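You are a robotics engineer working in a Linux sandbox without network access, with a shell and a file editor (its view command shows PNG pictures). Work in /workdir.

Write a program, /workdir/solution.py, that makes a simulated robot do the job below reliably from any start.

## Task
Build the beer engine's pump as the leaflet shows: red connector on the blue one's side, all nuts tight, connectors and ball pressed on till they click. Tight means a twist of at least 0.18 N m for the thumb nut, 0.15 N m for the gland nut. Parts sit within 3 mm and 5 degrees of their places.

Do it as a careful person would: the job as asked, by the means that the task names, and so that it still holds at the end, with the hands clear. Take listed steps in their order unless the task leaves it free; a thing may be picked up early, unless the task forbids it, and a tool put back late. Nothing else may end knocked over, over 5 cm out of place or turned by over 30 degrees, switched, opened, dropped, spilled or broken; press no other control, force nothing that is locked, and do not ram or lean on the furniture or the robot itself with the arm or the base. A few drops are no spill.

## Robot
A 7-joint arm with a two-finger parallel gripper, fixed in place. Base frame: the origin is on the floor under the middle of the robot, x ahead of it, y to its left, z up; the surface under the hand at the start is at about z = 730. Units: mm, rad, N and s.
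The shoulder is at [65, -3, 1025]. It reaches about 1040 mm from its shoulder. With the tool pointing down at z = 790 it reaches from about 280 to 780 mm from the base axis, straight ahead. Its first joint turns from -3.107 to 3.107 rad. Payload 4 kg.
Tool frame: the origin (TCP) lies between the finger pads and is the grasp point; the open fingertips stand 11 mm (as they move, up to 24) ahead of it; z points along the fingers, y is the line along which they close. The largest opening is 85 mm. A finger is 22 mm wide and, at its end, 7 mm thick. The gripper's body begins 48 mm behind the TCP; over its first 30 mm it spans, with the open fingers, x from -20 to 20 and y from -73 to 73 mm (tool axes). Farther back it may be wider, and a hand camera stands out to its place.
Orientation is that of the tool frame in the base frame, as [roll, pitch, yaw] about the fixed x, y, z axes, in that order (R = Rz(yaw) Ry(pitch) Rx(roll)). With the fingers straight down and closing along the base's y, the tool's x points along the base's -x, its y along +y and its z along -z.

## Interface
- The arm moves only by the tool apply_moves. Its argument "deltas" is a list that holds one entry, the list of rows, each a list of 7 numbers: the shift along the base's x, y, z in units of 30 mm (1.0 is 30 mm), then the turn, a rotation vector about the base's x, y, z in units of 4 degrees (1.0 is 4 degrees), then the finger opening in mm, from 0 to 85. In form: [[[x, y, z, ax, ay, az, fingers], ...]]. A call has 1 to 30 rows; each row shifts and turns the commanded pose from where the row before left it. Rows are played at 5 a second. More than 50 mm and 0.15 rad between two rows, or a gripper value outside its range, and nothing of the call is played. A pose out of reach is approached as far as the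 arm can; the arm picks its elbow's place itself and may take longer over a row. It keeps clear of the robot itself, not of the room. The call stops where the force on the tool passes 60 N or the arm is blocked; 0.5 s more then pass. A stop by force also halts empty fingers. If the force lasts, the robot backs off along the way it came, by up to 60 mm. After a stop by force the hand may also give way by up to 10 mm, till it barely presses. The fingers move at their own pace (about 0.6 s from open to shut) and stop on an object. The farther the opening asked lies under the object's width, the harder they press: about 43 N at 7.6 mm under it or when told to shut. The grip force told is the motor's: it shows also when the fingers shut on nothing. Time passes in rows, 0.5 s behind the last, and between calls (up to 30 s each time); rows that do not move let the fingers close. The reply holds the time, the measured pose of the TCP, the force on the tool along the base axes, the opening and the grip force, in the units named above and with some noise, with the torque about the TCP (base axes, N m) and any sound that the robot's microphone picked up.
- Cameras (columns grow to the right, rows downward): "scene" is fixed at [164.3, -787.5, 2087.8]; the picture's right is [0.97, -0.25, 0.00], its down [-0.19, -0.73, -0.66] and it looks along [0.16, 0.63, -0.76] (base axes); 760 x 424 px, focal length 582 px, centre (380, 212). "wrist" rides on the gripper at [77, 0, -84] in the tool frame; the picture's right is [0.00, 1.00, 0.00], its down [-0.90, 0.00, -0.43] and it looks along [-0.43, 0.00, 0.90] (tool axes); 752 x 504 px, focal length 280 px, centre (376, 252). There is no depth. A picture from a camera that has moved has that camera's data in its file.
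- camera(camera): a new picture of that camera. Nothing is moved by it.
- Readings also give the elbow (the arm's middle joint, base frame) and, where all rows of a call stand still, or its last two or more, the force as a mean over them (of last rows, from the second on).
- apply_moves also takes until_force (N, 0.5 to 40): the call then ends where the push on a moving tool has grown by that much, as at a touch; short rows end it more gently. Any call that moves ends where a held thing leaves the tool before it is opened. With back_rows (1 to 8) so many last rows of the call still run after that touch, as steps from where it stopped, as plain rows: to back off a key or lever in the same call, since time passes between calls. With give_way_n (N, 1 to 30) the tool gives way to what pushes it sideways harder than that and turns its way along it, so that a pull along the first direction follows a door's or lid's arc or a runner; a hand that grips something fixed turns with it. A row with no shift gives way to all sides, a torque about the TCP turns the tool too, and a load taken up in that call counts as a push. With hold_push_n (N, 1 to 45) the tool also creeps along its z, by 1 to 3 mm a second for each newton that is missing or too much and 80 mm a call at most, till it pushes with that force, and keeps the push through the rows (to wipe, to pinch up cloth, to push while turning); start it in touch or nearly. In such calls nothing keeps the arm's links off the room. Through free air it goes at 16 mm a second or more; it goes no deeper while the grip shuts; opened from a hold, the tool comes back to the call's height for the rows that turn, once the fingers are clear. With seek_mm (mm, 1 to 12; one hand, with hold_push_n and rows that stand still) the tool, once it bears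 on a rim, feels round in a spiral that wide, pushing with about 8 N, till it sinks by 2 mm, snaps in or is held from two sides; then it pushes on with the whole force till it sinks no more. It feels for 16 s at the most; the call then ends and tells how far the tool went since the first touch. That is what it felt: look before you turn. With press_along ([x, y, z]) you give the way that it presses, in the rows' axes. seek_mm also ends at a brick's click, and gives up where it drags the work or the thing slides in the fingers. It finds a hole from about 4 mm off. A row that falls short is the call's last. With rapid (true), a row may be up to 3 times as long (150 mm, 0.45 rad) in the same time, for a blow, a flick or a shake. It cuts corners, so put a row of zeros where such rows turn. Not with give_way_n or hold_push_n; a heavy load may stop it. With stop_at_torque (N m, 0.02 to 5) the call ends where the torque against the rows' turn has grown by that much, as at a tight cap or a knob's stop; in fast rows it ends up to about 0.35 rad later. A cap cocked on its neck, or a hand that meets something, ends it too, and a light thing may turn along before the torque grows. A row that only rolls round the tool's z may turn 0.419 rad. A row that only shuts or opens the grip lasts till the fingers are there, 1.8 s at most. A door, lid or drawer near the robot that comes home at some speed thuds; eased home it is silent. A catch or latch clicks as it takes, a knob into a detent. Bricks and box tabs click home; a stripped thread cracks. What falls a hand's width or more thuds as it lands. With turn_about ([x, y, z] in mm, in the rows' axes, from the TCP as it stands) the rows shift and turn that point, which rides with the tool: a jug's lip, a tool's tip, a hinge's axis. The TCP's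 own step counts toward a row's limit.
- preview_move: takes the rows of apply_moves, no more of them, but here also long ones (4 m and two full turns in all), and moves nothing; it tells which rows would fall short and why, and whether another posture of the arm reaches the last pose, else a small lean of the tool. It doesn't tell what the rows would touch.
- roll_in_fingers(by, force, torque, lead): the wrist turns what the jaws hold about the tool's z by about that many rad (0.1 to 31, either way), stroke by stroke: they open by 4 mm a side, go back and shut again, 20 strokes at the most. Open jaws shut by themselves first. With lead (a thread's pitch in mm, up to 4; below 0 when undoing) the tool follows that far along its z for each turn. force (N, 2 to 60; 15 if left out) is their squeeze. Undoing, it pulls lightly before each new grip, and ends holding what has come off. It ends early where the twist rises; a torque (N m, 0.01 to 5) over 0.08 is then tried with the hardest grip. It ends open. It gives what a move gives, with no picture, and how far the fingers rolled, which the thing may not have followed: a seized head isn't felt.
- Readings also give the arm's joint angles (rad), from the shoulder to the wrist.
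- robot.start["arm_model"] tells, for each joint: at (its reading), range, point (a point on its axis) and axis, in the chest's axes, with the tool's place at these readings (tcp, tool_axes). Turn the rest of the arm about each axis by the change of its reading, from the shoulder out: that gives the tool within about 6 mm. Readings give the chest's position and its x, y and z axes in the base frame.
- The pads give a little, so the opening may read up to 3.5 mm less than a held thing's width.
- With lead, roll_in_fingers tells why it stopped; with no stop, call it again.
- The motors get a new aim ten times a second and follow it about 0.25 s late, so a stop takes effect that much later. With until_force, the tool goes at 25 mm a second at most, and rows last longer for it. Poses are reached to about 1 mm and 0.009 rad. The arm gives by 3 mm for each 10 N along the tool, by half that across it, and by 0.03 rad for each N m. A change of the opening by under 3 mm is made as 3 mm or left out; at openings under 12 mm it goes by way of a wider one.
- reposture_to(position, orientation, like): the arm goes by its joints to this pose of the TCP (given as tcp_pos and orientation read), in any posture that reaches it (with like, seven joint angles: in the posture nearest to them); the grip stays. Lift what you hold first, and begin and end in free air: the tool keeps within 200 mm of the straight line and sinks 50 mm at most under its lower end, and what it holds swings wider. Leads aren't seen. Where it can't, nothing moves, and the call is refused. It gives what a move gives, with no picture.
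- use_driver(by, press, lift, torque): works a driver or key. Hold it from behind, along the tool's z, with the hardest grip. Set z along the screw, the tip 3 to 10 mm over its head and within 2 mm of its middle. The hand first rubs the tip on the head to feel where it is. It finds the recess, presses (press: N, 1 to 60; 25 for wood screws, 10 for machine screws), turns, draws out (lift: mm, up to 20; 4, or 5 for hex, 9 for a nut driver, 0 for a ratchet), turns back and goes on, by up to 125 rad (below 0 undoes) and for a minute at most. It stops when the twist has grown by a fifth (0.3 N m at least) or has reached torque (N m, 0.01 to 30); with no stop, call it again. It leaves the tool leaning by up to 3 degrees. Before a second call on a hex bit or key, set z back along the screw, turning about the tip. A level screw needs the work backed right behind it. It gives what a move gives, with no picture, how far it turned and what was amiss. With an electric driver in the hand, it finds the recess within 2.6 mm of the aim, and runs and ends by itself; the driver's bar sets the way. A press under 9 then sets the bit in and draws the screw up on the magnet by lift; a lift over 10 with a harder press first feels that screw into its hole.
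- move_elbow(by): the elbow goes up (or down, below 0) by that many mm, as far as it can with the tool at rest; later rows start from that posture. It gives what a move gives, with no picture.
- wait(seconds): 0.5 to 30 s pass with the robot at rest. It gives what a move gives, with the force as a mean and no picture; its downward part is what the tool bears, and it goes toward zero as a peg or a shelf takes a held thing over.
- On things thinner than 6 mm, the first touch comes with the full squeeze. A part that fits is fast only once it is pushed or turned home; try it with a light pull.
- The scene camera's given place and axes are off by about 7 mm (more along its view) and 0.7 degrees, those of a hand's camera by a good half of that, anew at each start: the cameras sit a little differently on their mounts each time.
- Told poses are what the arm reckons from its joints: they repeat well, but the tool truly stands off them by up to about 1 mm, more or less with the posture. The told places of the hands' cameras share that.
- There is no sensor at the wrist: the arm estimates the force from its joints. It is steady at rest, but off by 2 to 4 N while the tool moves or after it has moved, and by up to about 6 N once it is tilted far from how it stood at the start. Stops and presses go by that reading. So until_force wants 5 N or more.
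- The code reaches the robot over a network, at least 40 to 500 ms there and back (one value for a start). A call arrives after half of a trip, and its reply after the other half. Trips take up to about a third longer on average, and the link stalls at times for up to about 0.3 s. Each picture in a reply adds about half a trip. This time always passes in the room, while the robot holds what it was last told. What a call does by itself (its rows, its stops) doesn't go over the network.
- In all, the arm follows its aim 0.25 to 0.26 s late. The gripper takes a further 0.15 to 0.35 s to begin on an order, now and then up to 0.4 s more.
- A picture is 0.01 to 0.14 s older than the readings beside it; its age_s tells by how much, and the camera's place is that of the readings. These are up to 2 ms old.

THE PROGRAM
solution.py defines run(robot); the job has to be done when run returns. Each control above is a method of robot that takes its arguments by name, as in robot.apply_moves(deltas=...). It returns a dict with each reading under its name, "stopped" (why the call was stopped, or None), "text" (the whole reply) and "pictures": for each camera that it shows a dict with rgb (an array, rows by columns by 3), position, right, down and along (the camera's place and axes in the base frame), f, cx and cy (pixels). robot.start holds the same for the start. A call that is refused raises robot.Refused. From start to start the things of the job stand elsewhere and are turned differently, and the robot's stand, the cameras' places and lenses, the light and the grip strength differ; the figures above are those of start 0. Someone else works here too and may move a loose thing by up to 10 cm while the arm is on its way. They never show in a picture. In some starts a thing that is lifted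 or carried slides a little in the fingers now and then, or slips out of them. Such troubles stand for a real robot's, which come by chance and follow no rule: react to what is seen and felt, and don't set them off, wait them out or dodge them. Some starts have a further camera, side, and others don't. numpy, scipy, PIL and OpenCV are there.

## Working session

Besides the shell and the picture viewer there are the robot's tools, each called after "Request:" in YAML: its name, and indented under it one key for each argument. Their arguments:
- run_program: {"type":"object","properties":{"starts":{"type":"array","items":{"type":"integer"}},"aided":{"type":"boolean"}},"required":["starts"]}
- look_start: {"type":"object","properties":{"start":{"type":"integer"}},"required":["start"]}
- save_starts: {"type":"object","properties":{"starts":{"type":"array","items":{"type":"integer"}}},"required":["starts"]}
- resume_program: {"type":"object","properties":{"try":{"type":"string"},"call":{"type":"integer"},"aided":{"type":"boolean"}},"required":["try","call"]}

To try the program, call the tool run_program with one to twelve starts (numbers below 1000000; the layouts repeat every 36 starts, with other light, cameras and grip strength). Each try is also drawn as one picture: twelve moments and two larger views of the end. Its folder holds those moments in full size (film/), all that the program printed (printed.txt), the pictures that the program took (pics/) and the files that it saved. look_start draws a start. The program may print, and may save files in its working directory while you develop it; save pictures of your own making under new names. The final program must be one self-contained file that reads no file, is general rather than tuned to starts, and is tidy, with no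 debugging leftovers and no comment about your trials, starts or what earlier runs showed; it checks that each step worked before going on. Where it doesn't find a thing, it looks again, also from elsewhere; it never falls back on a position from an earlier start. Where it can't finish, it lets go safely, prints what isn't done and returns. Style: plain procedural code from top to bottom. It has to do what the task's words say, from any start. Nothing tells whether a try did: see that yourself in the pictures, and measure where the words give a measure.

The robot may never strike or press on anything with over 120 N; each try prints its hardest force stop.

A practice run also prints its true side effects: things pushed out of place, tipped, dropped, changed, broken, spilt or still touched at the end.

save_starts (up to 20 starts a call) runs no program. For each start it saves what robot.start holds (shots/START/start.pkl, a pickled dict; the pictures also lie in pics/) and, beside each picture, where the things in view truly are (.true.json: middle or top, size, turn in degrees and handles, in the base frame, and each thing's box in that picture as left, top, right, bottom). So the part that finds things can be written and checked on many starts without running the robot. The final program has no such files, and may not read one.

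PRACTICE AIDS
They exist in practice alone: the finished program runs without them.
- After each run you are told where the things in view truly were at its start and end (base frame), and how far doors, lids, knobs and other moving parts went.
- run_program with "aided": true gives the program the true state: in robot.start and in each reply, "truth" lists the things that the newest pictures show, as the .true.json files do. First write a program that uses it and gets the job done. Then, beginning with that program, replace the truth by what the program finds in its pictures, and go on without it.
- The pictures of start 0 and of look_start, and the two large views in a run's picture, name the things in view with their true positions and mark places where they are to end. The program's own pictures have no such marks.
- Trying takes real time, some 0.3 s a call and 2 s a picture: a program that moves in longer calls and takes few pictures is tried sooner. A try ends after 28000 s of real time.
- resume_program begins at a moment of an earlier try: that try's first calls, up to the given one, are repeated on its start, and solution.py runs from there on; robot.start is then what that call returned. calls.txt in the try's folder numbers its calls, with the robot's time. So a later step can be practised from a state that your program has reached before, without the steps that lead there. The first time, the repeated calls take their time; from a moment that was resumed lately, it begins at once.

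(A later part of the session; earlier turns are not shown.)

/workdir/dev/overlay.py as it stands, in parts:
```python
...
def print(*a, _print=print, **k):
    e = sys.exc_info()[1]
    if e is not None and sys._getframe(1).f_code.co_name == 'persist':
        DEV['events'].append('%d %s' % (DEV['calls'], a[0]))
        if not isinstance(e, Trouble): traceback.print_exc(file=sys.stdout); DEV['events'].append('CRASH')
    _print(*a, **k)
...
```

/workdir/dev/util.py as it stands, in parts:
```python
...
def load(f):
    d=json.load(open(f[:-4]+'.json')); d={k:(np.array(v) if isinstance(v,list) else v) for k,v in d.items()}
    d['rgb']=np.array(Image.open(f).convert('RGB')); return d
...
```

Request:
run_program:
  starts: [2000,2001,2002,2003,2004,2005,2006,2007,2008,2009,2010,2011]
  aided: true

```text
start 2000: the program ran to its end; ended at 947 s after 542 calls; force stops 0; side effects: none; picture: runs/030_start2000/film.png
truly, at the start (base frame, mm): pump base middle [415.0, 312.0, 808.0], turned -78.0 degrees; foot valve middle [556.0, 463.0, 743.0], turned -90.0 degrees; bottom seal middle [158.0, 664.0, 734.0], turned -25.0 degrees; pump barrel middle [101.0, 511.0, 777.0], turned -166.0 degrees; piston middle [326.0, 608.0, 810.0], turned -11.0 degrees; flap valve middle [54.0, 623.0, 736.0], turned 150.0 degrees; top seal middle [277.0, 433.0, 734.0], turned 134.0 degrees; top block middle [614.0, 216.0, 747.0], turned -103.0 degrees; gland seal middle [219.0, 368.0, 734.0], turned -24.0 degrees; thumb nut middle [635.0, 19.0, 737.0], turned -3.0 degrees; thumb nut middle [508.0, 165.0, 737.0], turned 107.0 degrees; thumb nut middle [547.0, -15.0, 737.0], turned -23.0 degrees; thumb nut middle [289.0, 210.0, 737.0], turned 112.0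 degrees; gland nut middle [376.0, 106.0, 741.0], turned 29.0 degrees; rod ball middle [684.0, 302.0, 739.0], turned 160.0 degrees; inlet connector middle [691.0, 3.0, 739.0], turned -67.0 degrees
truly, at the end (base frame, mm): pump base middle [415.0, 312.0, 808.0], turned -78.0 degrees; foot valve middle [556.0, 463.0, 743.0], turned -90.0 degrees; bottom seal middle [158.0, 664.0, 734.0], turned -25.0 degrees; pump barrel middle [451.0, 966.0, 755.0], turned 73.0 degrees; piston middle [385.0, 504.0, 810.0], turned -15.0 degrees; flap valve middle [54.0, 623.0, 736.0], turned 150.0 degrees; top seal middle [258.0, 390.0, 734.0], turned -160.0 degrees; top block middle [614.0, 216.0, 747.0], turned -103.0 degrees; gland seal middle [204.0, 520.0, 734.0], turned 148.0 degrees; thumb nut middle [637.0, 20.0, 737.0], turned -5.0 degrees; thumb nut middle [508.0, 165.0, 737.0], turned 107.0 degrees; thumb nut middle [547.0, -15.0, 737.0], turned -23.0 degrees; thumb nut middle [289.0, 210.0, 737.0], turned 112.0 degrees; gland nut middle [376.0, 106.0, 741.0], turned 29.0 degrees; rod ball middle [612.0, 9.0, 739.0], turned -9.0 degrees; inlet connector middle [691.0, 3.0, 739.0], turned -67.0 degrees
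0 fitted; piston ok 88s ; barrel FAIL 187s ['146 barrel: it is not to be found', '191 barrel: it is not to be found']; gland se ok 133s ; top seal FAIL 74s ; ball FAIL 389s ['425 ball: it could not be gripped', '542 ball: it is not to be found']

start 2001: the program ran to its end; ended at 645 s after 447 calls; force stops 0; side effects: none; picture: runs/030_start2001/film.png
truly, at the start (base frame, mm): pump base middle [427.0, 490.0, 808.0], turned -48.0 degrees; foot valve middle [300.0, 583.0, 743.0], turned 179.0 degrees; bottom seal middle [41.0, 725.0, 734.0], turned -149.0 degrees; pump barrel middle [224.0, 550.0, 777.0], turned 100.0 degrees; piston middle [348.0, 711.0, 810.0], turned -61.0 degrees; flap valve middle [4.0, 573.0, 736.0], turned 47.0 degrees; top seal middle [150.0, 672.0, 734.0], turned 117.0 degrees; top block middle [577.0, 413.0, 747.0], turned -34.0 degrees; gland seal middle [166.0, 456.0, 734.0], turned -62.0 degrees; thumb nut middle [309.0, 420.0, 737.0], turned 87.0 degrees; thumb nut middle [210.0, 371.0, 737.0], turned 105.0 degrees; thumb nut middle [239.0, 325.0, 737.0], turned -102.0 degrees; thumb nut middle [592.0, 254.0, 737.0], turned -52.0 degrees; gland nut middle [672.0, 117.0, 741.0], turned -94.0 degrees; rod ball middle [507.0, 197.0, 739.0], turned 17.0 degrees; inlet connector middle [529.0, 86.0, 739.0], turned -78.0 degrees
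truly, at the end (base frame, mm): pump base middle [427.0, 490.0, 808.0], turned -48.0 degrees; bottom seal middle [440.0, 502.0, 760.0], turned 150.0 degrees; pump barrel middle [441.0, 502.0, 811.0], turned 71.0 degrees; piston middle [441.0, 502.0, 851.0], turned -76.0 degrees; flap valve middle [441.0, 502.0, 799.0], turned 5.0 degrees; top seal middle [441.0, 502.0, 857.0], turned 92.0 degrees; top block middle [577.0, 413.0, 747.0], turned -34.0 degrees; gland seal middle [166.0, 456.0, 734.0], turned -62.0 degrees; thumb nut middle [309.0, 420.0, 737.0], turned 87.0 degrees; thumb nut middle [210.0, 371.0, 737.0], turned 105.0 degrees; thumb nut middle [239.0, 325.0, 737.0], turned -102.0 degrees; thumb nut middle [592.0, 254.0, 737.0], turned -52.0 degrees; gland nut middle [672.0, 117.0, 741.0], turned -94.0 degrees; rod ball middle [507.0, 197.0, 739.0], turned 17.0 degrees; inlet connector middle [529.0, 86.0, 739.0], turned -78.0 degrees; outlet connector middle [493.0, 332.0, 739.0], turned 151.0 degrees
6 fitted; foot val ok 93s ; bottom s ok 96s ; barrel ok 95s ; piston ok 112s ; flap val ok 121s ; top seal ok 65s

start 2002: the program ran to its end; ended at 717 s after 502 calls; force stops 0; side effects: none; picture: runs/030_start2002/film.png
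truly, at the start (base frame, mm): pump base middle [581.0, 90.0, 808.0], turned 86.0 degrees; foot valve middle [293.0, 23.0, 743.0], turned 158.0 degrees; bottom seal middle [405.0, 158.0, 734.0], turned 59.0 degrees; pump barrel middle [576.0, 282.0, 777.0], turned -127.0 degrees; piston middle [430.0, 443.0, 810.0], turned -111.0 degrees; flap valve middle [694.0, 353.0, 736.0], turned -43.0 degrees; top seal middle [341.0, 287.0, 734.0], turned -108.0 degrees; top block middle [403.0, -271.0, 747.0], turned 126.0 degrees; gland seal middle [344.0, -94.0, 734.0], turned 88.0 degrees; thumb nut middle [275.0, 122.0, 737.0], turned -25.0 degrees; thumb nut middle [402.0, 43.0, 737.0], turned -87.0 degrees; thumb nut middle [399.0, -133.0, 737.0], turned 78.0 degrees; thumb nut middle [490.0, -426.0, 737.0], turned -99.0 degrees; gland nut middle [642.0, -38.0, 741.0], turned -59.0 degrees; rod ball middle [520.0, -20.0, 739.0], turned 79.0 degrees; inlet connector middle [524.0, -67.0, 739.0], turned 95.0 degrees
truly, at the end (base frame, mm): pump base middle [581.0, 90.0, 808.0], turned 86.0 degrees; foot valve middle [293.0, 23.0, 743.0], turned 158.0 degrees; bottom seal middle [405.0, 158.0, 734.0], turned 59.0 degrees; pump barrel middle [537.0, 293.0, 777.0], turned 129.0 degrees; piston middle [414.0, 408.0, 810.0], turned -115.0 degrees; flap valve middle [694.0, 353.0, 736.0], turned -43.0 degrees; top seal middle [341.0, 287.0, 734.0], turned -108.0 degrees; top block middle [510.0, -301.0, 747.0], turned 97.0 degrees; gland seal middle [491.0, -159.0, 734.0], turned 86.0 degrees; thumb nut middle [275.0, 122.0, 737.0], turned -25.0 degrees; thumb nut middle [402.0, 43.0, 737.0], turned -87.0 degrees; thumb nut middle [399.0, -133.0, 737.0], turned 78.0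 degrees; thumb nut middle [490.0, -426.0, 737.0], turned -99.0 degrees; gland nut middle [609.0, -111.0, 741.0], turned -9.0 degrees; rod ball middle [365.0, -231.0, 746.0], turned -133.0 degrees; inlet connector middle [524.0, -67.0, 739.0], turned 95.0 degrees
0 fitted; piston ok 74s ; barrel ok 130s ; gland se ok 64s ; top bloc ok 63s ; gland nu ok 65s ; ball ok 126s ; red conn ok 132s

start 2003: the program ran to its end; ended at 495 s after 334 calls; force stops 0; side effects: none; picture: runs/030_start2003/film.png
truly, at the start (base frame, mm): pump base middle [514.0, 380.0, 808.0], turned 40.0 degrees; foot valve middle [281.0, 337.0, 743.0], turned 29.0 degrees; bottom seal middle [289.0, 672.0, 734.0], turned 153.0 degrees; pump barrel middle [243.0, 450.0, 777.0], turned -142.0 degrees; piston middle [198.0, 624.0, 810.0], turned -127.0 degrees; flap valve middle [434.0, 567.0, 736.0], turned -125.0 degrees; top seal middle [346.0, 538.0, 734.0], turned -154.0 degrees; top block middle [386.0, 258.0, 747.0], turned -145.0 degrees; gland seal middle [488.0, 230.0, 734.0], turned -157.0 degrees; thumb nut middle [508.0, 155.0, 737.0], turned 69.0 degrees; thumb nut middle [677.0, 5.0, 737.0], turned -71.0 degrees; thumb nut middle [652.0, 300.0, 737.0], turned -142.0 degrees; thumb nut middle [706.0, -64.0, 737.0], turned 52.0 degrees; gland nut middle [607.0, 142.0, 741.0], turned -58.0 degrees; rod ball middle [547.0, 104.0, 739.0], turned 36.0 degrees; inlet connector middle [755.0, 222.0, 739.0], turned 125.0 degrees
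truly, at the end (base frame, mm): pump base middle [514.0, 380.0, 808.0], turned 40.0 degrees; bottom seal middle [502.0, 393.0, 760.0], turned 124.0 degrees; pump barrel middle [503.0, 394.0, 811.0], turned -177.0 degrees; piston middle [288.0, 449.0, 743.0], turned 121.0 degrees; flap valve middle [225.0, 516.0, 736.0], turned -99.0 degrees; top seal middle [324.0, 513.0, 734.0], turned -144.0 degrees; top block middle [386.0, 258.0, 747.0], turned -145.0 degrees; gland seal middle [488.0, 230.0, 734.0], turned -157.0 degrees; thumb nut middle [508.0, 155.0, 737.0], turned 69.0 degrees; thumb nut middle [677.0, 5.0, 737.0], turned -71.0 degrees; thumb nut middle [652.0, 246.0, 737.0], turned -151.0 degrees; thumb nut middle [706.0, -64.0, 737.0], turned 52.0 degrees; gland nut middle [607.0, 142.0, 741.0], turned -58.0 degrees; rod ball middle [547.0, 104.0, 739.0], turned 36.0 degrees; inlet connector middle [755.0, 222.0, 739.0], turned 125.0 degrees; outlet connector middle [602.0, 29.0, 739.0], turned 57.0 degrees
3 fitted; foot val ok 48s ; bottom s ok 115s ; barrel ok 89s ; piston FAIL 186s ['333 piston: it could not be gripped', '334 piston: the hand cannot get at it']

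start 2004: the program ran to its end; ended at 654 s after 381 calls; force stops 0; side effects: none; picture: runs/030_start2004/film.png
truly, at the start (base frame, mm): pump base middle [578.0, -122.0, 808.0], turned -92.0 degrees; foot valve middle [533.0, 304.0, 743.0], turned 109.0 degrees; bottom seal middle [320.0, 375.0, 734.0], turned -119.0 degrees; pump barrel middle [491.0, 130.0, 777.0], turned -128.0 degrees; piston middle [468.0, 307.0, 810.0], turned -135.0 degrees; flap valve middle [436.0, 25.0, 736.0], turned -123.0 degrees; top seal middle [397.0, 145.0, 734.0], turned -72.0 degrees; top block middle [601.0, -299.0, 747.0], turned 84.0 degrees; gland seal middle [346.0, -305.0, 734.0], turned 117.0 degrees; thumb nut middle [447.0, -40.0, 737.0], turned 139.0 degrees; thumb nut middle [492.0, -427.0, 737.0], turned 75.0 degrees; thumb nut middle [444.0, -239.0, 737.0], turned -56.0 degrees; thumb nut middle [540.0, -440.0, 737.0], turned -113.0 degrees; gland nut middle [516.0, 52.0, 741.0], turned -66.0 degrees; rod ball middle [368.0, -110.0, 739.0], turned -55.0 degrees; inlet connector middle [644.0, -420.0, 739.0], turned 105.0 degrees
truly, at the end (base frame, mm): pump base middle [578.0, -122.0, 808.0], turned -92.0 degrees; foot valve middle [533.0, 304.0, 743.0], turned 109.0 degrees; bottom seal middle [320.0, 375.0, 734.0], turned -119.0 degrees; pump barrel middle [443.0, 378.0, 777.0], turned -35.0 degrees; piston middle [621.0, 215.0, 810.0], turned -149.0 degrees; flap valve middle [436.0, 25.0, 736.0], turned -123.0 degrees; top seal middle [467.0, 167.0, 734.0], turned -78.0 degrees; top block middle [594.0, 390.0, 747.0], turned 144.0 degrees; gland seal middle [346.0, -305.0, 734.0], turned 117.0 degrees; thumb nut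 middle [447.0, -40.0, 737.0], turned 139.0 degrees; thumb nut middle [492.0, -427.0, 737.0], turned 75.0 degrees; thumb nut middle [346.0, 249.0, 737.0], turned 14.0 degrees; thumb nut middle [540.0, -440.0, 737.0], turned -113.0 degrees; gland nut middle [511.0, 51.0, 741.0], turned -61.0 degrees; rod ball middle [510.0, -301.0, 746.0], turned -172.0 degrees; inlet connector middle [644.0, -420.0, 739.0], turned 105.0 degrees
0 fitted; piston ok 86s ; barrel ok 151s ; ball ok 292s ; top seal ok 53s

start 2005: the program ran to its end; ended at 475 s after 296 calls; force stops 0; side effects: none; picture: runs/030_start2005/film.png
truly, at the start (base frame, mm): pump base middle [524.0, 540.0, 808.0], turned -140.0 degrees; foot valve middle [386.0, 640.0, 743.0], turned 2.0 degrees; bottom seal middle [208.0, 642.0, 734.0], turned 41.0 degrees; pump barrel middle [194.0, 542.0, 777.0], turned 136.0 degrees; piston middle [283.0, 422.0, 810.0], turned -173.0 degrees; flap valve middle [284.0, 619.0, 736.0], turned 120.0 degrees; top seal middle [415.0, 394.0, 734.0], turned 109.0 degrees; top block middle [796.0, 210.0, 747.0], turned -142.0 degrees; gland seal middle [645.0, 417.0, 734.0], turned -54.0 degrees; thumb nut middle [437.0, 686.0, 737.0], turned 59.0 degrees; thumb nut middle [330.0, 546.0, 737.0], turned -133.0 degrees; thumb nut middle [681.0, 372.0, 737.0], turned 74.0 degrees; thumb nut middle [435.0, 254.0, 737.0], turned 162.0 degrees; gland nut middle [539.0, 187.0, 741.0], turned -138.0 degrees; rod ball middle [639.0, 100.0, 739.0], turned 103.0 degrees; inlet connector middle [550.0, 343.0, 739.0], turned 160.0 degrees
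truly, at the end (base frame, mm): pump base middle [472.0, 493.0, 808.0], turned -141.0 degrees; foot valve middle [483.0, 480.0, 769.0], turned -15.0 degrees; bottom seal middle [288.0, 616.0, 734.0], turned 30.0 degrees; pump barrel middle [194.0, 542.0, 777.0], turned 136.0 degrees; piston middle [283.0, 422.0, 810.0], turned -173.0 degrees; flap valve middle [284.0, 619.0, 736.0], turned 120.0 degrees; top seal middle [625.0, 258.0, 734.0], turned 79.0 degrees; top block middle [796.0, 210.0, 747.0], turned -142.0 degrees; gland seal middle [645.0, 417.0, 734.0], turned -54.0 degrees; thumb nut middle [437.0, 686.0, 737.0], turned 59.0 degrees; thumb nut middle [330.0, 546.0, 737.0], turned -133.0 degrees; thumb nut middle [681.0, 372.0, 737.0], turned 74.0 degrees; thumb nut middle [435.0, 254.0, 737.0], turned 162.0 degrees; gland nut middle [539.0, 187.0, 741.0], turned -138.0 degrees; rod ball middle [639.0, 100.0, 739.0], turned 103.0 degrees; inlet connector middle [550.0, 343.0, 739.0], turned 160.0 degrees
1 fitted; foot val ok 151s ; bottom s FAIL 156s ['261 bottom seal: it is not to be found', '296 bottom seal: it is not to be found']

start 2006: the program ran to its end; ended at 658 s after 394 calls; force stops 0; side effects: none; picture: runs/030_start2006/film.png
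truly, at the start (base frame, mm): pump base middle [344.0, 535.0, 808.0], turned -44.0 degrees; foot valve middle [278.0, 228.0, 743.0], turned 80.0 degrees; bottom seal middle [415.0, 372.0, 734.0], turned 160.0 degrees; pump barrel middle [125.0, 521.0, 777.0], turned -11.0 degrees; piston middle [319.0, 335.0, 810.0], turned 23.0 degrees; flap valve middle [0.0, 570.0, 736.0], turned -173.0 degrees; top seal middle [202.0, 441.0, 734.0], turned 126.0 degrees; top block middle [558.0, 300.0, 747.0], turned 15.0 degrees; gland seal middle [387.0, 105.0, 734.0], turned 30.0 degrees; thumb nut middle [519.0, 139.0, 737.0], turned 111.0 degrees; thumb nut middle [198.0, 299.0, 737.0], turned 163.0 degrees; thumb nut middle [416.0, 236.0, 737.0], turned 83.0 degrees; thumb nut middle [641.0, 160.0, 737.0], turned -137.0 degrees; gland nut middle [717.0, 246.0, 741.0], turned 7.0 degrees; rod ball middle [464.0, 181.0, 739.0], turned -108.0 degrees; inlet connector middle [584.0, 424.0, 739.0], turned -127.0 degrees
truly, at the end (base frame, mm): pump base middle [344.0, 535.0, 808.0], turned -44.0 degrees; foot valve middle [278.0, 228.0, 743.0], turned 80.0 degrees; bottom seal middle [415.0, 372.0, 734.0], turned 160.0 degrees; pump barrel middle [106.0, 538.0, 777.0], turned -93.0 degrees; piston middle [299.0, 345.0, 810.0], turned 32.0 degrees; flap valve middle [0.0, 570.0, 736.0], turned -173.0 degrees; top seal middle [202.0, 441.0, 734.0], turned 126.0 degrees; top block middle [558.0, 300.0, 747.0], turned 15.0 degrees; gland seal middle [599.0, -38.0, 734.0], turned 81.0 degrees; thumb nut middle [596.0, 61.0, 737.0], turned 108.0 degrees; thumb nut middle [198.0, 299.0, 737.0], turned 163.0 degrees; thumb nut middle [416.0, 236.0, 737.0], turned 83.0 degrees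; thumb nut middle [641.0, 160.0, 737.0], turned -137.0 degrees; gland nut middle [717.0, 246.0, 741.0], turned 7.0 degrees; rod ball middle [535.0, 148.0, 746.0], turned -72.0 degrees; inlet connector middle [584.0, 424.0, 739.0], turned -127.0 degrees
0 fitted; piston ok 85s ; barrel ok 154s ; thumb nu ok 76s ; gland se ok 76s ; ball ok 194s

start 2007: the program ran to its end; ended at 645 s after 443 calls; force stops 0; side effects: none; picture: runs/030_start2007/film.png
truly, at the start (base frame, mm): pump base middle [355.0, 356.0, 808.0], turned -45.0 degrees; foot valve middle [471.0, 211.0, 743.0], turned 78.0 degrees; bottom seal middle [123.0, 449.0, 734.0], turned -127.0 degrees; pump barrel middle [455.0, 600.0, 777.0], turned -176.0 degrees; piston middle [256.0, 513.0, 810.0], turned 41.0 degrees; flap valve middle [387.0, 541.0, 736.0], turned 143.0 degrees; top seal middle [136.0, 638.0, 734.0], turned -126.0 degrees; top block middle [580.0, 287.0, 747.0], turned 30.0 degrees; gland seal middle [407.0, 204.0, 734.0], turned -19.0 degrees; thumb nut middle [657.0, 3.0, 737.0], turned -85.0 degrees; thumb nut middle [732.0, 87.0, 737.0], turned 86.0 degrees; thumb nut middle [292.0, 202.0, 737.0], turned -39.0 degrees; thumb nut middle [486.0, 46.0, 737.0], turned 123.0 degrees; gland nut middle [590.0, 41.0, 741.0], turned 66.0 degrees; rod ball middle [643.0, 104.0, 739.0], turned 165.0 degrees; inlet connector middle [527.0, 121.0, 739.0], turned -52.0 degrees
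truly, at the end (base frame, mm): pump base middle [355.0, 356.0, 808.0], turned -45.0 degrees; bottom seal middle [367.0, 368.0, 760.0], turned -155.0 degrees; pump barrel middle [368.0, 369.0, 811.0], turned 24.0 degrees; piston middle [368.0, 369.0, 851.0], turned 10.0 degrees; flap valve middle [369.0, 369.0, 799.0], turned -179.0 degrees; top seal middle [369.0, 369.0, 857.0], turned -160.0 degrees; top block middle [580.0, 287.0, 747.0], turned 30.0 degrees; gland seal middle [407.0, 204.0, 734.0], turned -19.0 degrees; thumb nut middle [292.0, 202.0, 737.0], turned -39.0 degrees; thumb nut middle [486.0, 46.0, 737.0], turned 123.0 degrees; gland nut middle [590.0, 41.0, 741.0], turned 66.0 degrees; inlet connector middle [527.0, 121.0, 739.0], turned -52.0 degrees; outlet connector middle [354.0, 186.0, 739.0], turned -51.0 degrees; leaflet middle [651.0, 615.0, 863.0], turned -44.0 degrees
6 fitted; foot val ok 48s ; bottom s ok 66s ; barrel ok 187s ; piston ok 84s ; flap val ok 136s ; top seal ok 63s

start 2008: the program ran to its end; ended at 765 s after 439 calls; force stops 0; side effects: none; picture: runs/030_start2008/film.png
truly, at the start (base frame, mm): pump base middle [382.0, 268.0, 808.0], turned -12.0 degrees; foot valve middle [256.0, 377.0, 743.0], turned -36.0 degrees; bottom seal middle [96.0, 550.0, 734.0], turned 50.0 degrees; pump barrel middle [143.0, 341.0, 777.0], turned -33.0 degrees; piston middle [423.0, 459.0, 810.0], turned 54.0 degrees; flap valve middle [318.0, 579.0, 736.0], turned -24.0 degrees; top seal middle [350.0, 707.0, 734.0], turned 171.0 degrees; top block middle [626.0, 156.0, 747.0], turned -153.0 degrees; gland seal middle [462.0, 407.0, 734.0], turned -25.0 degrees; thumb nut middle [482.0, 38.0, 737.0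], turned -29.0 degrees; thumb nut middle [728.0, 107.0, 737.0], turned 20.0 degrees; thumb nut middle [572.0, -39.0, 737.0], turned -125.0 degrees; thumb nut middle [655.0, 41.0, 737.0], turned -112.0 degrees; gland nut middle [560.0, 393.0, 741.0], turned -14.0 degrees; rod ball middle [557.0, 60.0, 739.0], turned -172.0 degrees; inlet connector middle [445.0, 112.0, 739.0], turned 68.0 degrees
truly, at the end (base frame, mm): pump base middle [382.0, 268.0, 808.0], turned -12.0 degrees; foot valve middle [256.0, 377.0, 743.0], turned -36.0 degrees; bottom seal middle [96.0, 550.0, 734.0], turned 50.0 degrees; pump barrel middle [132.0, 398.0, 777.0], turned -11.0 degrees; piston middle [468.0, 527.0, 783.0], turned 54.0 degrees; flap valve middle [318.0, 579.0, 736.0], turned -24.0 degrees; top seal middle [350.0, 707.0, 734.0], turned 171.0 degrees; top block middle [569.0, 179.0, 747.0], turned -111.0 degrees; gland seal middle [316.0, 476.0, 734.0], turned -16.0 degrees; thumb nut middle [482.0, 38.0, 737.0], turned -29.0 degrees; thumb nut middle [728.0, 107.0, 737.0], turned 20.0 degrees; thumb nut middle [572.0, -39.0, 737.0], turned -125.0 degrees; thumb nut middle [655.0, 41.0, 737.0], turned -112.0 degrees; gland nut middle [222.0, 514.0, 741.0], turned 12.0 degrees; rod ball middle [653.0, -98.0, 746.0], turned 105.0 degrees; inlet connector middle [445.0, 112.0, 739.0], turned 68.0 degrees
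0 fitted; piston FAIL 279s ['163 piston: the hand cannot get at it', '164 piston: the hand cannot get at it']; barrel ok 75s ; top bloc ok 123s ; ball ok 223s

start 2009: the program ran to its end; ended at 707 s after 438 calls; force stops 0; side effects: none; picture: runs/030_start2009/film.png
truly, at the start (base frame, mm): pump base middle [432.0, 413.0, 808.0], turned 126.0 degrees; foot valve middle [154.0, 379.0, 743.0], turned -173.0 degrees; bottom seal middle [99.0, 466.0, 734.0], turned -90.0 degrees; pump barrel middle [297.0, 317.0, 777.0], turned -56.0 degrees; piston middle [130.0, 700.0, 810.0], turned 28.0 degrees; flap valve middle [376.0, 668.0, 736.0], turned 69.0 degrees; top seal middle [217.0, 530.0, 734.0], turned -29.0 degrees; top block middle [609.0, 241.0, 747.0], turned -126.0 degrees; gland seal middle [272.0, 254.0, 734.0], turned 142.0 degrees; thumb nut middle [447.0, 98.0, 737.0], turned -32.0 degrees; thumb nut middle [315.0, 235.0, 737.0], turned 27.0 degrees; thumb nut middle [738.0, 53.0, 737.0], turned 79.0 degrees; thumb nut middle [686.0, 298.0, 737.0], turned 59.0 degrees; gland nut middle [679.0, 158.0, 741.0], turned 27.0 degrees; rod ball middle [518.0, 173.0, 739.0], turned -153.0 degrees; inlet connector middle [541.0, 116.0, 739.0], turned -154.0 degrees
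truly, at the end (base frame, mm): pump base middle [432.0, 413.0, 808.0], turned 126.0 degrees; bottom seal middle [418.0, 402.0, 760.0], turned -136.0 degrees; pump barrel middle [418.0, 403.0, 811.0], turned -69.0 degrees; piston middle [417.0, 403.0, 851.0], turned -12.0 degrees; flap valve middle [418.0, 402.0, 799.0], turned -1.0 degrees; top seal middle [217.0, 530.0, 734.0], turned -29.0 degrees; top block middle [609.0, 241.0, 747.0], turned -126.0 degrees; gland seal middle [272.0, 254.0, 734.0], turned 142.0 degrees; thumb nut middle [447.0, 98.0, 737.0], turned -32.0 degrees; thumb nut middle [315.0, 235.0, 737.0], turned 27.0 degrees; thumb nut middle [738.0, 53.0, 737.0], turned 79.0 degrees; thumb nut middle [686.0, 298.0, 737.0], turned 59.0 degrees; rod ball middle [518.0, 173.0, 739.0], turned -153.0 degrees; inlet connector middle [541.0, 116.0, 739.0], turned -154.0 degrees; outlet connector middle [421.0, 250.0, 739.0], turned 57.0 degrees; leaflet middle [671.0, 520.0, 863.0], turned -45.0 degrees
5 fitted; foot val ok 198s ; bottom s ok 75s ; barrel ok 98s ; piston ok 125s ; flap val ok 142s

start 2010: the program ran to its end; ended at 640 s after 394 calls; force stops 0; side effects: eng piston on the floor; picture: runs/030_start2010/film.png
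truly, at the start (base frame, mm): pump base middle [399.0, 438.0, 808.0], turned 104.0 degrees; foot valve middle [374.0, 754.0, 743.0], turned 45.0 degrees; bottom seal middle [147.0, 764.0, 734.0], turned 152.0 degrees; pump barrel middle [226.0, 705.0, 777.0], turned 21.0 degrees; piston middle [18.0, 654.0, 810.0], turned -14.0 degrees; flap valve middle [411.0, 857.0, 736.0], turned 95.0 degrees; top seal middle [194.0, 472.0, 734.0], turned -177.0 degrees; top block middle [679.0, 228.0, 747.0], turned 115.0 degrees; gland seal middle [336.0, 306.0, 734.0], turned 112.0 degrees; thumb nut middle [360.0, 630.0, 737.0], turned -136.0 degrees; thumb nut middle [710.0, 28.0, 737.0], turned 176.0 degrees; thumb nut middle [528.0, 370.0, 737.0], turned -10.0 degrees; thumb nut middle [491.0, 178.0, 737.0], turned 49.0 degrees; gland nut middle [643.0, 418.0, 741.0], turned 41.0 degrees; rod ball middle [597.0, 132.0, 739.0], turned 74.0 degrees; inlet connector middle [551.0, 163.0, 739.0], turned -62.0 degrees
truly, at the end (base frame, mm): 
0 fitted; piston FAIL 180s ['138 piston: the hand cannot get at it', '139 piston: the hand cannot get at it']; barrel ok 100s ; gland nu ok 229s ; thumb nu ok 70s

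start 2011: the program ran to its end; ended at 718 s after 452 calls; force stops 0; side effects: none; picture: runs/030_start2011/film.png
truly, at the start (base frame, mm): pump base middle [488.0, 429.0, 808.0], turned 126.0 degrees; foot valve middle [168.0, 477.0, 743.0], turned 136.0 degrees; bottom seal middle [83.0, 614.0, 734.0], turned -145.0 degrees; pump barrel middle [284.0, 433.0, 777.0], turned 164.0 degrees; piston middle [150.0, 714.0, 810.0], turned -75.0 degrees; flap valve middle [419.0, 647.0, 736.0], turned -71.0 degrees; top seal middle [336.0, 580.0, 734.0], turned 75.0 degrees; top block middle [713.0, 322.0, 747.0], turned -96.0 degrees; gland seal middle [326.0, 361.0, 734.0], turned 40.0 degrees; thumb nut middle [635.0, 46.0, 737.0], turned -149.0 degrees; thumb nut middle [407.0, 312.0, 737.0], turned 55.0 degrees; thumb nut middle [530.0, 195.0, 737.0], turned -158.0 degrees; thumb nut middle [787.0, 84.0, 737.0], turned -36.0 degrees; gland nut middle [813.0, 203.0, 741.0], turned 10.0 degrees; rod ball middle [397.0, 236.0, 739.0], turned 5.0 degrees; inlet connector middle [502.0, 245.0, 739.0], turned -126.0 degrees
truly, at the end (base frame, mm): pump base middle [483.0, 427.0, 808.0], turned 123.0 degrees; bottom seal middle [468.0, 417.0, 760.0], turned 159.0 degrees; pump barrel middle [468.0, 418.0, 811.0], turned -103.0 degrees; piston middle [468.0, 418.0, 851.0], turned -106.0 degrees; flap valve middle [468.0, 419.0, 799.0], turned -90.0 degrees; top seal middle [336.0, 580.0, 734.0], turned 75.0 degrees; top block middle [713.0, 322.0, 747.0], turned -96.0 degrees; gland seal middle [326.0, 361.0, 734.0], turned 40.0 degrees; thumb nut middle [635.0, 46.0, 737.0], turned -149.0 degrees; thumb nut middle [407.0, 312.0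, 737.0], turned 55.0 degrees; thumb nut middle [530.0, 195.0, 737.0], turned -158.0 degrees; thumb nut middle [787.0, 84.0, 737.0], turned -36.0 degrees; gland nut middle [813.0, 203.0, 741.0], turned 10.0 degrees; rod ball middle [397.0, 236.0, 739.0], turned 5.0 degrees; inlet connector middle [502.0, 245.0, 739.0], turned -126.0 degrees; outlet connector middle [630.0, 199.0, 739.0], turned 105.0 degrees
5 fitted; foot val ok 40s ; bottom s ok 74s ; barrel ok 195s ; piston ok 114s ; flap val ok 108s
```

```bash
cd /workdir; cat > dev/tr.py <<'E'
import sys,re,pickle,numpy as np
run,name,a,b=sys.argv[1],sys.argv[2],int(sys.argv[3]),int(sys.argv[4])
L=[None]+pickle.load(open('/workdir/runs/'+run+'/pics.pkl','rb')); n=0; last=None
for l in open('/workdir/runs/'+run+'/out.txt'):
    m=re.match(r'  (\d+) ',l)
    if m: n=int(m[1])
    if not a<=n<=b: continue
    p=re.match(r'  \d+ pic (\d+) (\S+)',l)
    if p:
        t=[(t['centre'],t['tilt'],t['yaw']) for t in L[int(p[1])]['truth'] or [] if t['name']==name]
        if t!=last and t: print('   pic',p[1],t)
        last=t or last
    elif not m or 'set_grip' in l or 'stopped' in l or 'heard' in l:
        if 'confirm' in l and 'True' in l and len(sys.argv)<6: continue
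        print(re.sub(r' q \[.*?\] \[.*?\]','',l.rstrip()).replace('array','').replace('_fetch/','').replace('fetch/','').replace('take_standing','ts')[:170])
E
python3 dev/tr.py 030_start2003 piston 235 340; echo; python3 dev/tr.py 030_start2008 piston 36 165; echo; python3 dev/tr.py 030_start2010 piston 36 140
```

```text
   pic 73 [([277.0, 494.0, 744.0], 97, 89.0)]
    > search piston [544.7  403.05 754.6 ] [0. 0. 1.] 0.44
    > search piston [537.   463.97 760.49] [-0.75 -0.65 -0.13] 0.47
== piston 241
    > search flap valve [454.75 645.32 730.  ] [0. 0. 1.] 0.91
    > confirm flap valve False [454.75 645.32 730.  ] [0. 0. 1.] 0.91
  253 383s ts/stand_up/take_anyhow/take/set_grip   ('tcp', ([454.4, 645. , 760.5])) F [ 2.6 -1.3  3.3] w 17.7 3.2
    > check_hold flap valve [ 0.24 -0.03  0.05] 0.61
  261 395s ts/stand_up/take_anyhow/set_down/let_go/set_grip   ('tcp', ([222.8, 514.5, 759.8])) F [-0.7  1.3  1.5] w 36.4 0.0
  273 409s ts/stand_up/take_anyhow/take/set_grip   ('tcp', ([650.5, 301.3, 761.9])) F [1.2 0.3 1.5] w 25.7 29.2
    > check_hold thumb nut 3 [-0.38  0.11  0.  ] 0.93
  280 418s ts/stand_up/take_anyhow/set_down/let_go/set_grip   ('tcp', ([650.7, 246.3, 761.5])) F [3.2 0.3 0.9] w 44.9 0.0
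    > search top seal [337.08 533.64 730.  ] [0. 0. 1.] 0.76
    > confirm top seal False [337.08 533.64 730.  ] [0. 0. 1.] 0.76
  288 428s ts/stand_up/take_anyhow/take/travel   ('tcp', ([333.9, 526.2, 810. ])) F [1.2 0.1 0.1] w 11.2 0.2 stopped in row 1: the held thing left the tool; the commanded
   pic 86 [([278.0, 492.0, 751.0], 90, 123.0)]
  295 440s ts/stand_up/take_anyhow/take  until_force=12 ('tcp', ([341.1, 538. , 795.9])) F [2.2 0.  3.3] w 13.6 0.1 stopped in row 2: the force on the tool changed by as 
   pic 87 [([280.0, 486.0, 743.0], 97, 97.0)]
  301 447s ts/stand_up/take_anyhow/take/travel   ('tcp', ([334.9, 523.3, 808.2])) F [ 0.3  1.2 -0.6] w 14.5 0.0 stopped in row 1: the held thing left the tool; the comman
   pic 88 [([288.0, 477.0, 751.0], 90, 138.0)]
  308 460s ts/stand_up/take_anyhow/take  until_force=12 ('tcp', ([338. , 537.6, 795. ])) F [-1.1  1.4  2.9] w 18.9 0.0 stopped in row 2: the force on the tool changed by 
   pic 89 [([288.0, 474.0, 744.0], 97, 108.0)]
  314 466s ts/stand_up/take_anyhow/take/travel   ('tcp', ([330.2, 523. , 808.8])) F [-0.6  0.9  2. ] w 14.8 0.0 stopped in row 1: the held thing left the tool; the comman
   pic 90 [([295.0, 460.0, 751.0], 90, 151.0)]
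    > search top seal [329.77 522.97 730.  ] [0. 0. 1.] 0.84
    > confirm top seal False [329.77 522.97 730.  ] [0. 0. 1.] 0.84
   pic 91 [([291.0, 455.0, 744.0], 97, 118.0)]
    > search top seal [326.49 519.75 730.  ] [0. 0. 1.] 0.74
    > confirm top seal False [326.49 519.75 730.  ] [0. 0. 1.] 0.74
  327 484s ts/stand_up/take_anyhow/take/travel   ('tcp', ([324. , 515.4, 811.2])) F [0.5 0.5 0.5] w 22.4 0.0 stopped in row 1: the held thing left the tool; the commanded
   pic 93 [([289.0, 450.0, 751.0], 90, 153.0)]
    > search top seal [323.38 514.09 730.  ] [0. 0. 1.] 0.84
    > confirm top seal False [323.38 514.09 730.  ] [0. 0. 1.] 0.84
piston: it could not be gripped
== piston 334
piston: the hand cannot get at it

   pic 17 [([423.0, 459.0, 810.0], 0, 54.0)]
    > search foot valve [255.92 376.12 730.  ] [0. 0. 1.] 0.81
    > search bottom seal [ 95.17 548.56 730.  ] [0. 0. 1.] 0.83
    > search piston [422.25 458.3  730.  ] [0. 0. 1.] 0.81
    > search flap valve [317.28 579.13 730.  ] [0. 0. 1.] 0.79
    > search top seal [349.11 705.47 730.  ] [0. 0. 1.] 0.86
    > search top block [625.87 155.85 730.  ] [0. 0. 1.] 0.74
    > search thumb nut 1 [653.43  40.76 730.  ] [0. 0. 1.] 0.81
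    > search thumb nut 2 [480.99  37.68 730.  ] [0. 0. 1.] 0.8
    > search thumb nut 3 [571.05 -38.94 730.  ] [0. 0. 1.] 0.81
    > search thumb nut 4 [726.21 106.94 730.  ] [0. 0. 1.] 0.81
    > search gland seal [460.84 405.93 730.  ] [0. 0. 1.] 0.91
    > search gland nut [558.43 392.08 730.  ] [0. 0. 1.] 0.78
    > search blue connector [425.57 119.1  739.29] [ 0.93 -0.36  0.  ] 0.8
    > search red connector [861.22 142.27 739.31] [-0.23 -0.97  0.  ] 0.72
    > search barrel [142.41 339.52 730.  ] [0. 0. 1.] 0.66
    > search ball [558.26  44.04 737.61] [-0.17  0.98  0.12] 0.74
    > survey [385.28 284.87 730.  ] [-0.9   0.17 -5.14 -0.34  1.03  0.48] 16 10
== piston 36
  47 89s ts/take/set_grip   ('tcp', ([422. , 458.4, 876.1])) F [ 0.9  0.  -0.2] w 9.9 33.1
   pic 20 [([422.0, 459.0, 838.0], 0, 54.0)]
    > check_hold piston [ 0.45  0.23 -0.  ] 0.87
   pic 21 [([468.0, 527.0, 783.0], 64, 54.0)]
piston: it slipped out of the fingers
  54 97s free_hand/set_grip   ('tcp', ([413.6, 387.9, 937.5])) F [-0.3  0.2 -0.7] w 11.9 0.1
    > search piston [466.95 308.63 760.49] [-0.94  0.31 -0.13] 0.29
    > search piston [586.08 435.04 753.89] [ 0.79 -0.6  -0.13] 0.45
    > search piston [433.07 466.79 753.89] [ 0.16  0.98 -0.13] 0.49
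== piston 77
    > search piston [423.26 457.61 753.89] [ 0.52  0.84 -0.13] 0.55
    > confirm piston False [423.26 457.61 753.89] [ 0.52  0.84 -0.13] 0.38
    > search piston [419.3  452.11 753.89] [ 0.56  0.82 -0.13] 0.43
    > search piston [357.25 280.07 754.6 ] [0. 0. 1.] 0.37
    > search piston [410.06 336.36 778.49] [-0.23 -0.96 -0.13] 0.24
    > search piston [467.17 309.27 760.49] [-0.94  0.31 -0.13] 0.3
    > search piston [584.77 435.7  753.89] [ 0.79 -0.6  -0.13] 0.45
    > search piston [433.48 466.67 753.89] [ 0.13  0.98 -0.13] 0.48
    > confirm piston False [433.48 466.67 753.89] [ 0.13  0.98 -0.13] 0.35
    > search piston [593.03 432.76 753.89] [-0.68  0.73 -0.13] 0.49
    > confirm piston False [593.03 432.76 753.89] [-0.68  0.73 -0.13] 0.41
  130 292s ts/stand_up/take_anyhow/take/set_grip   ('tcp', ([461.9, 405.7, 756.9])) F [ 0.9 -0.3  0.8] w 16.5 6.0
    > check_hold gland seal [-0.09  0.04 -0.  ] 0.61
  138 304s ts/stand_up/take_anyhow/set_down/let_go/set_grip   ('tcp', ([315. , 475.6, 754.8])) F [0.2 0.3 0.9] w 36.5 0.2
    > search gland nut [489.06 420.12 730.  ] [0. 0. 1.] 0.68
    > confirm gland nut False [489.06 420.12 730.  ] [0. 0. 1.] 0.68
  154 329s ts/stand_up/take_anyhow/take/set_grip   ('tcp', ([490. , 421.2, 762.1])) F [ 0.6 -0.1  0.9] w 34.8 33.2
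    > check_hold gland nut [ 0.26 -0.06  0.  ] 0.78
  161 341s ts/stand_up/take_anyhow/set_down  until_force=6 ('part', ([-208.16,  189.34,   -0.1 ])) F [2.5 1.2 1.3] w 34.8 32.6 stopped in row 5: the force on the tool cha
  162 342s ts/stand_up/take_anyhow/set_down/let_go/set_grip   ('tcp', ([222.5, 514.5, 762. ])) F [2.5 1.3 1.3] w 51.9 0.0
piston: the hand cannot get at it
== piston 164
piston: the hand cannot get at it
== barrel 164

   pic 17 [([18.0, 654.0, 810.0], 0, -14.0)]
    > search foot valve [373.22 753.44 730.  ] [0. 0. 1.] 0.88
    > search bottom seal [146.41 764.22 730.  ] [0. 0. 1.] 0.84
    > search piston [ 16.64 654.82 730.  ] [0. 0. 1.] 0.73
    > search flap valve [410.77 856.94 730.  ] [0. 0. 1.] 0.82
    > search top seal [193.84 471.52 730.  ] [0. 0. 1.] 0.9
    > search top block [678.76 228.6  730.  ] [0. 0. 1.] 0.76
    > search thumb nut 1 [490.47 178.26 730.  ] [0. 0. 1.] 0.76
    > search thumb nut 2 [527.45 369.87 730.  ] [0. 0. 1.] 0.92
    > search thumb nut 3 [709.66  28.7  730.  ] [0. 0. 1.] 0.83
    > search thumb nut 4 [359.62 630.   730.  ] [0. 0. 1.] 0.92
    > search gland seal [334.74 306.04 730.  ] [0. 0. 1.] 0.89
    > search gland nut [642.24 417.23 730.  ] [0. 0. 1.] 0.81
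    > search blue connector [566.82 172.43 739.29] [-0.88 -0.47  0.  ] 0.77
    > search red connector [550.09 473.05 739.31] [0.92 0.39 0.  ] 0.78
    > search barrel [225.68 703.75 730.  ] [0. 0. 1.] 0.58
    > search ball [580.73 136.66 737.61] [ 0.96 -0.26  0.12] 0.67
    > survey [381.41 433.59 730.  ] [ 2.15 -3.66 -3.43  0.08 -1.9   1.41] 16 9
== piston 37
  48 85s ts/take/set_grip   ('tcp', ([ 17.1, 653.6, 876. ])) F [-1.  -0.2 -0.5] w 10.0 39.6
   pic 20 [([18.0, 653.0, 838.0], 0, -14.0)]
    > check_hold piston [-0.12  0.17  0.  ] 0.87
  53 92s bring/travel   ('part', ([232.43, 185.42, 113.1 ])) F [-2.3  0.5  0.1] w 0.0 32.0 heard: thud
   pic 21 [([196.0, 836.0, 14.0], 97, 118.0)]
piston: it slipped out of the fingers
  55 93s free_hand/set_grip   ('tcp', ([145.6, 615.1, 989.1])) F [-2.3  0.5  0.2] w 12.0 0.1
   pic 22 [([193.0, 847.0, 14.0], 97, -140.0)]
    > search piston [337.92 404.42 754.6 ] [0. 0. 1.] 0.55
    > search piston [322.02 493.49 760.49] [ 0.16 -0.98 -0.13] 0.35
    > search piston [589.24 653.28 753.89] [ 0.75 -0.65 -0.13] 0.51
    > search piston [435.44 523.73 760.49] [ 0.15 -0.98 -0.13] 0.5
== piston 85
  94 178s ts/stand_up/take_anyhow/take/set_grip   ('tcp', ([570.4, 482.1, 756. ])) F [0.2 1.2 0.8] w 18.9 39.7
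    > check_hold red connector [-0.06  0.29 -0.  ] 0.76
  102 193s ts/stand_up/take_anyhow/set_down/let_go/set_grip   ('tcp', ([117.7, 579.3, 754.7])) F [-0.8  1.3  1.4] w 36.4 0.1
  112 205s ts/stand_up/take_anyhow/take/set_grip   ('tcp', ([359.6, 630.1, 761.7])) F [-0.4  1.5  1. ] w 25.2 39.8
    > check_hold thumb nut 4 [0.34 0.15 0.  ] 0.94
  120 219s ts/stand_up/take_anyhow/set_down/let_go/set_grip   ('tcp', ([498.9, 281.2, 759.8])) F [-1.6  1.   0.8] w 44.5 0.0
  130 230s ts/stand_up/take_anyhow/take/set_grip   ('tcp', ([528.4, 369.9, 761.4])) F [-0.2  0.9  1.6] w 25.6 39.6
    > check_hold thumb nut 2 [0.22 0.16 0.  ] 0.95
  137 240s ts/stand_up/take_anyhow/set_down/let_go/set_grip   ('tcp', ([575.7, 346.6, 759.8])) F [-1.8  1.4  1. ] w 44.5 0.1
piston: the hand cannot get at it
== piston 139
piston: the hand cannot get at it
== barrel 139
```

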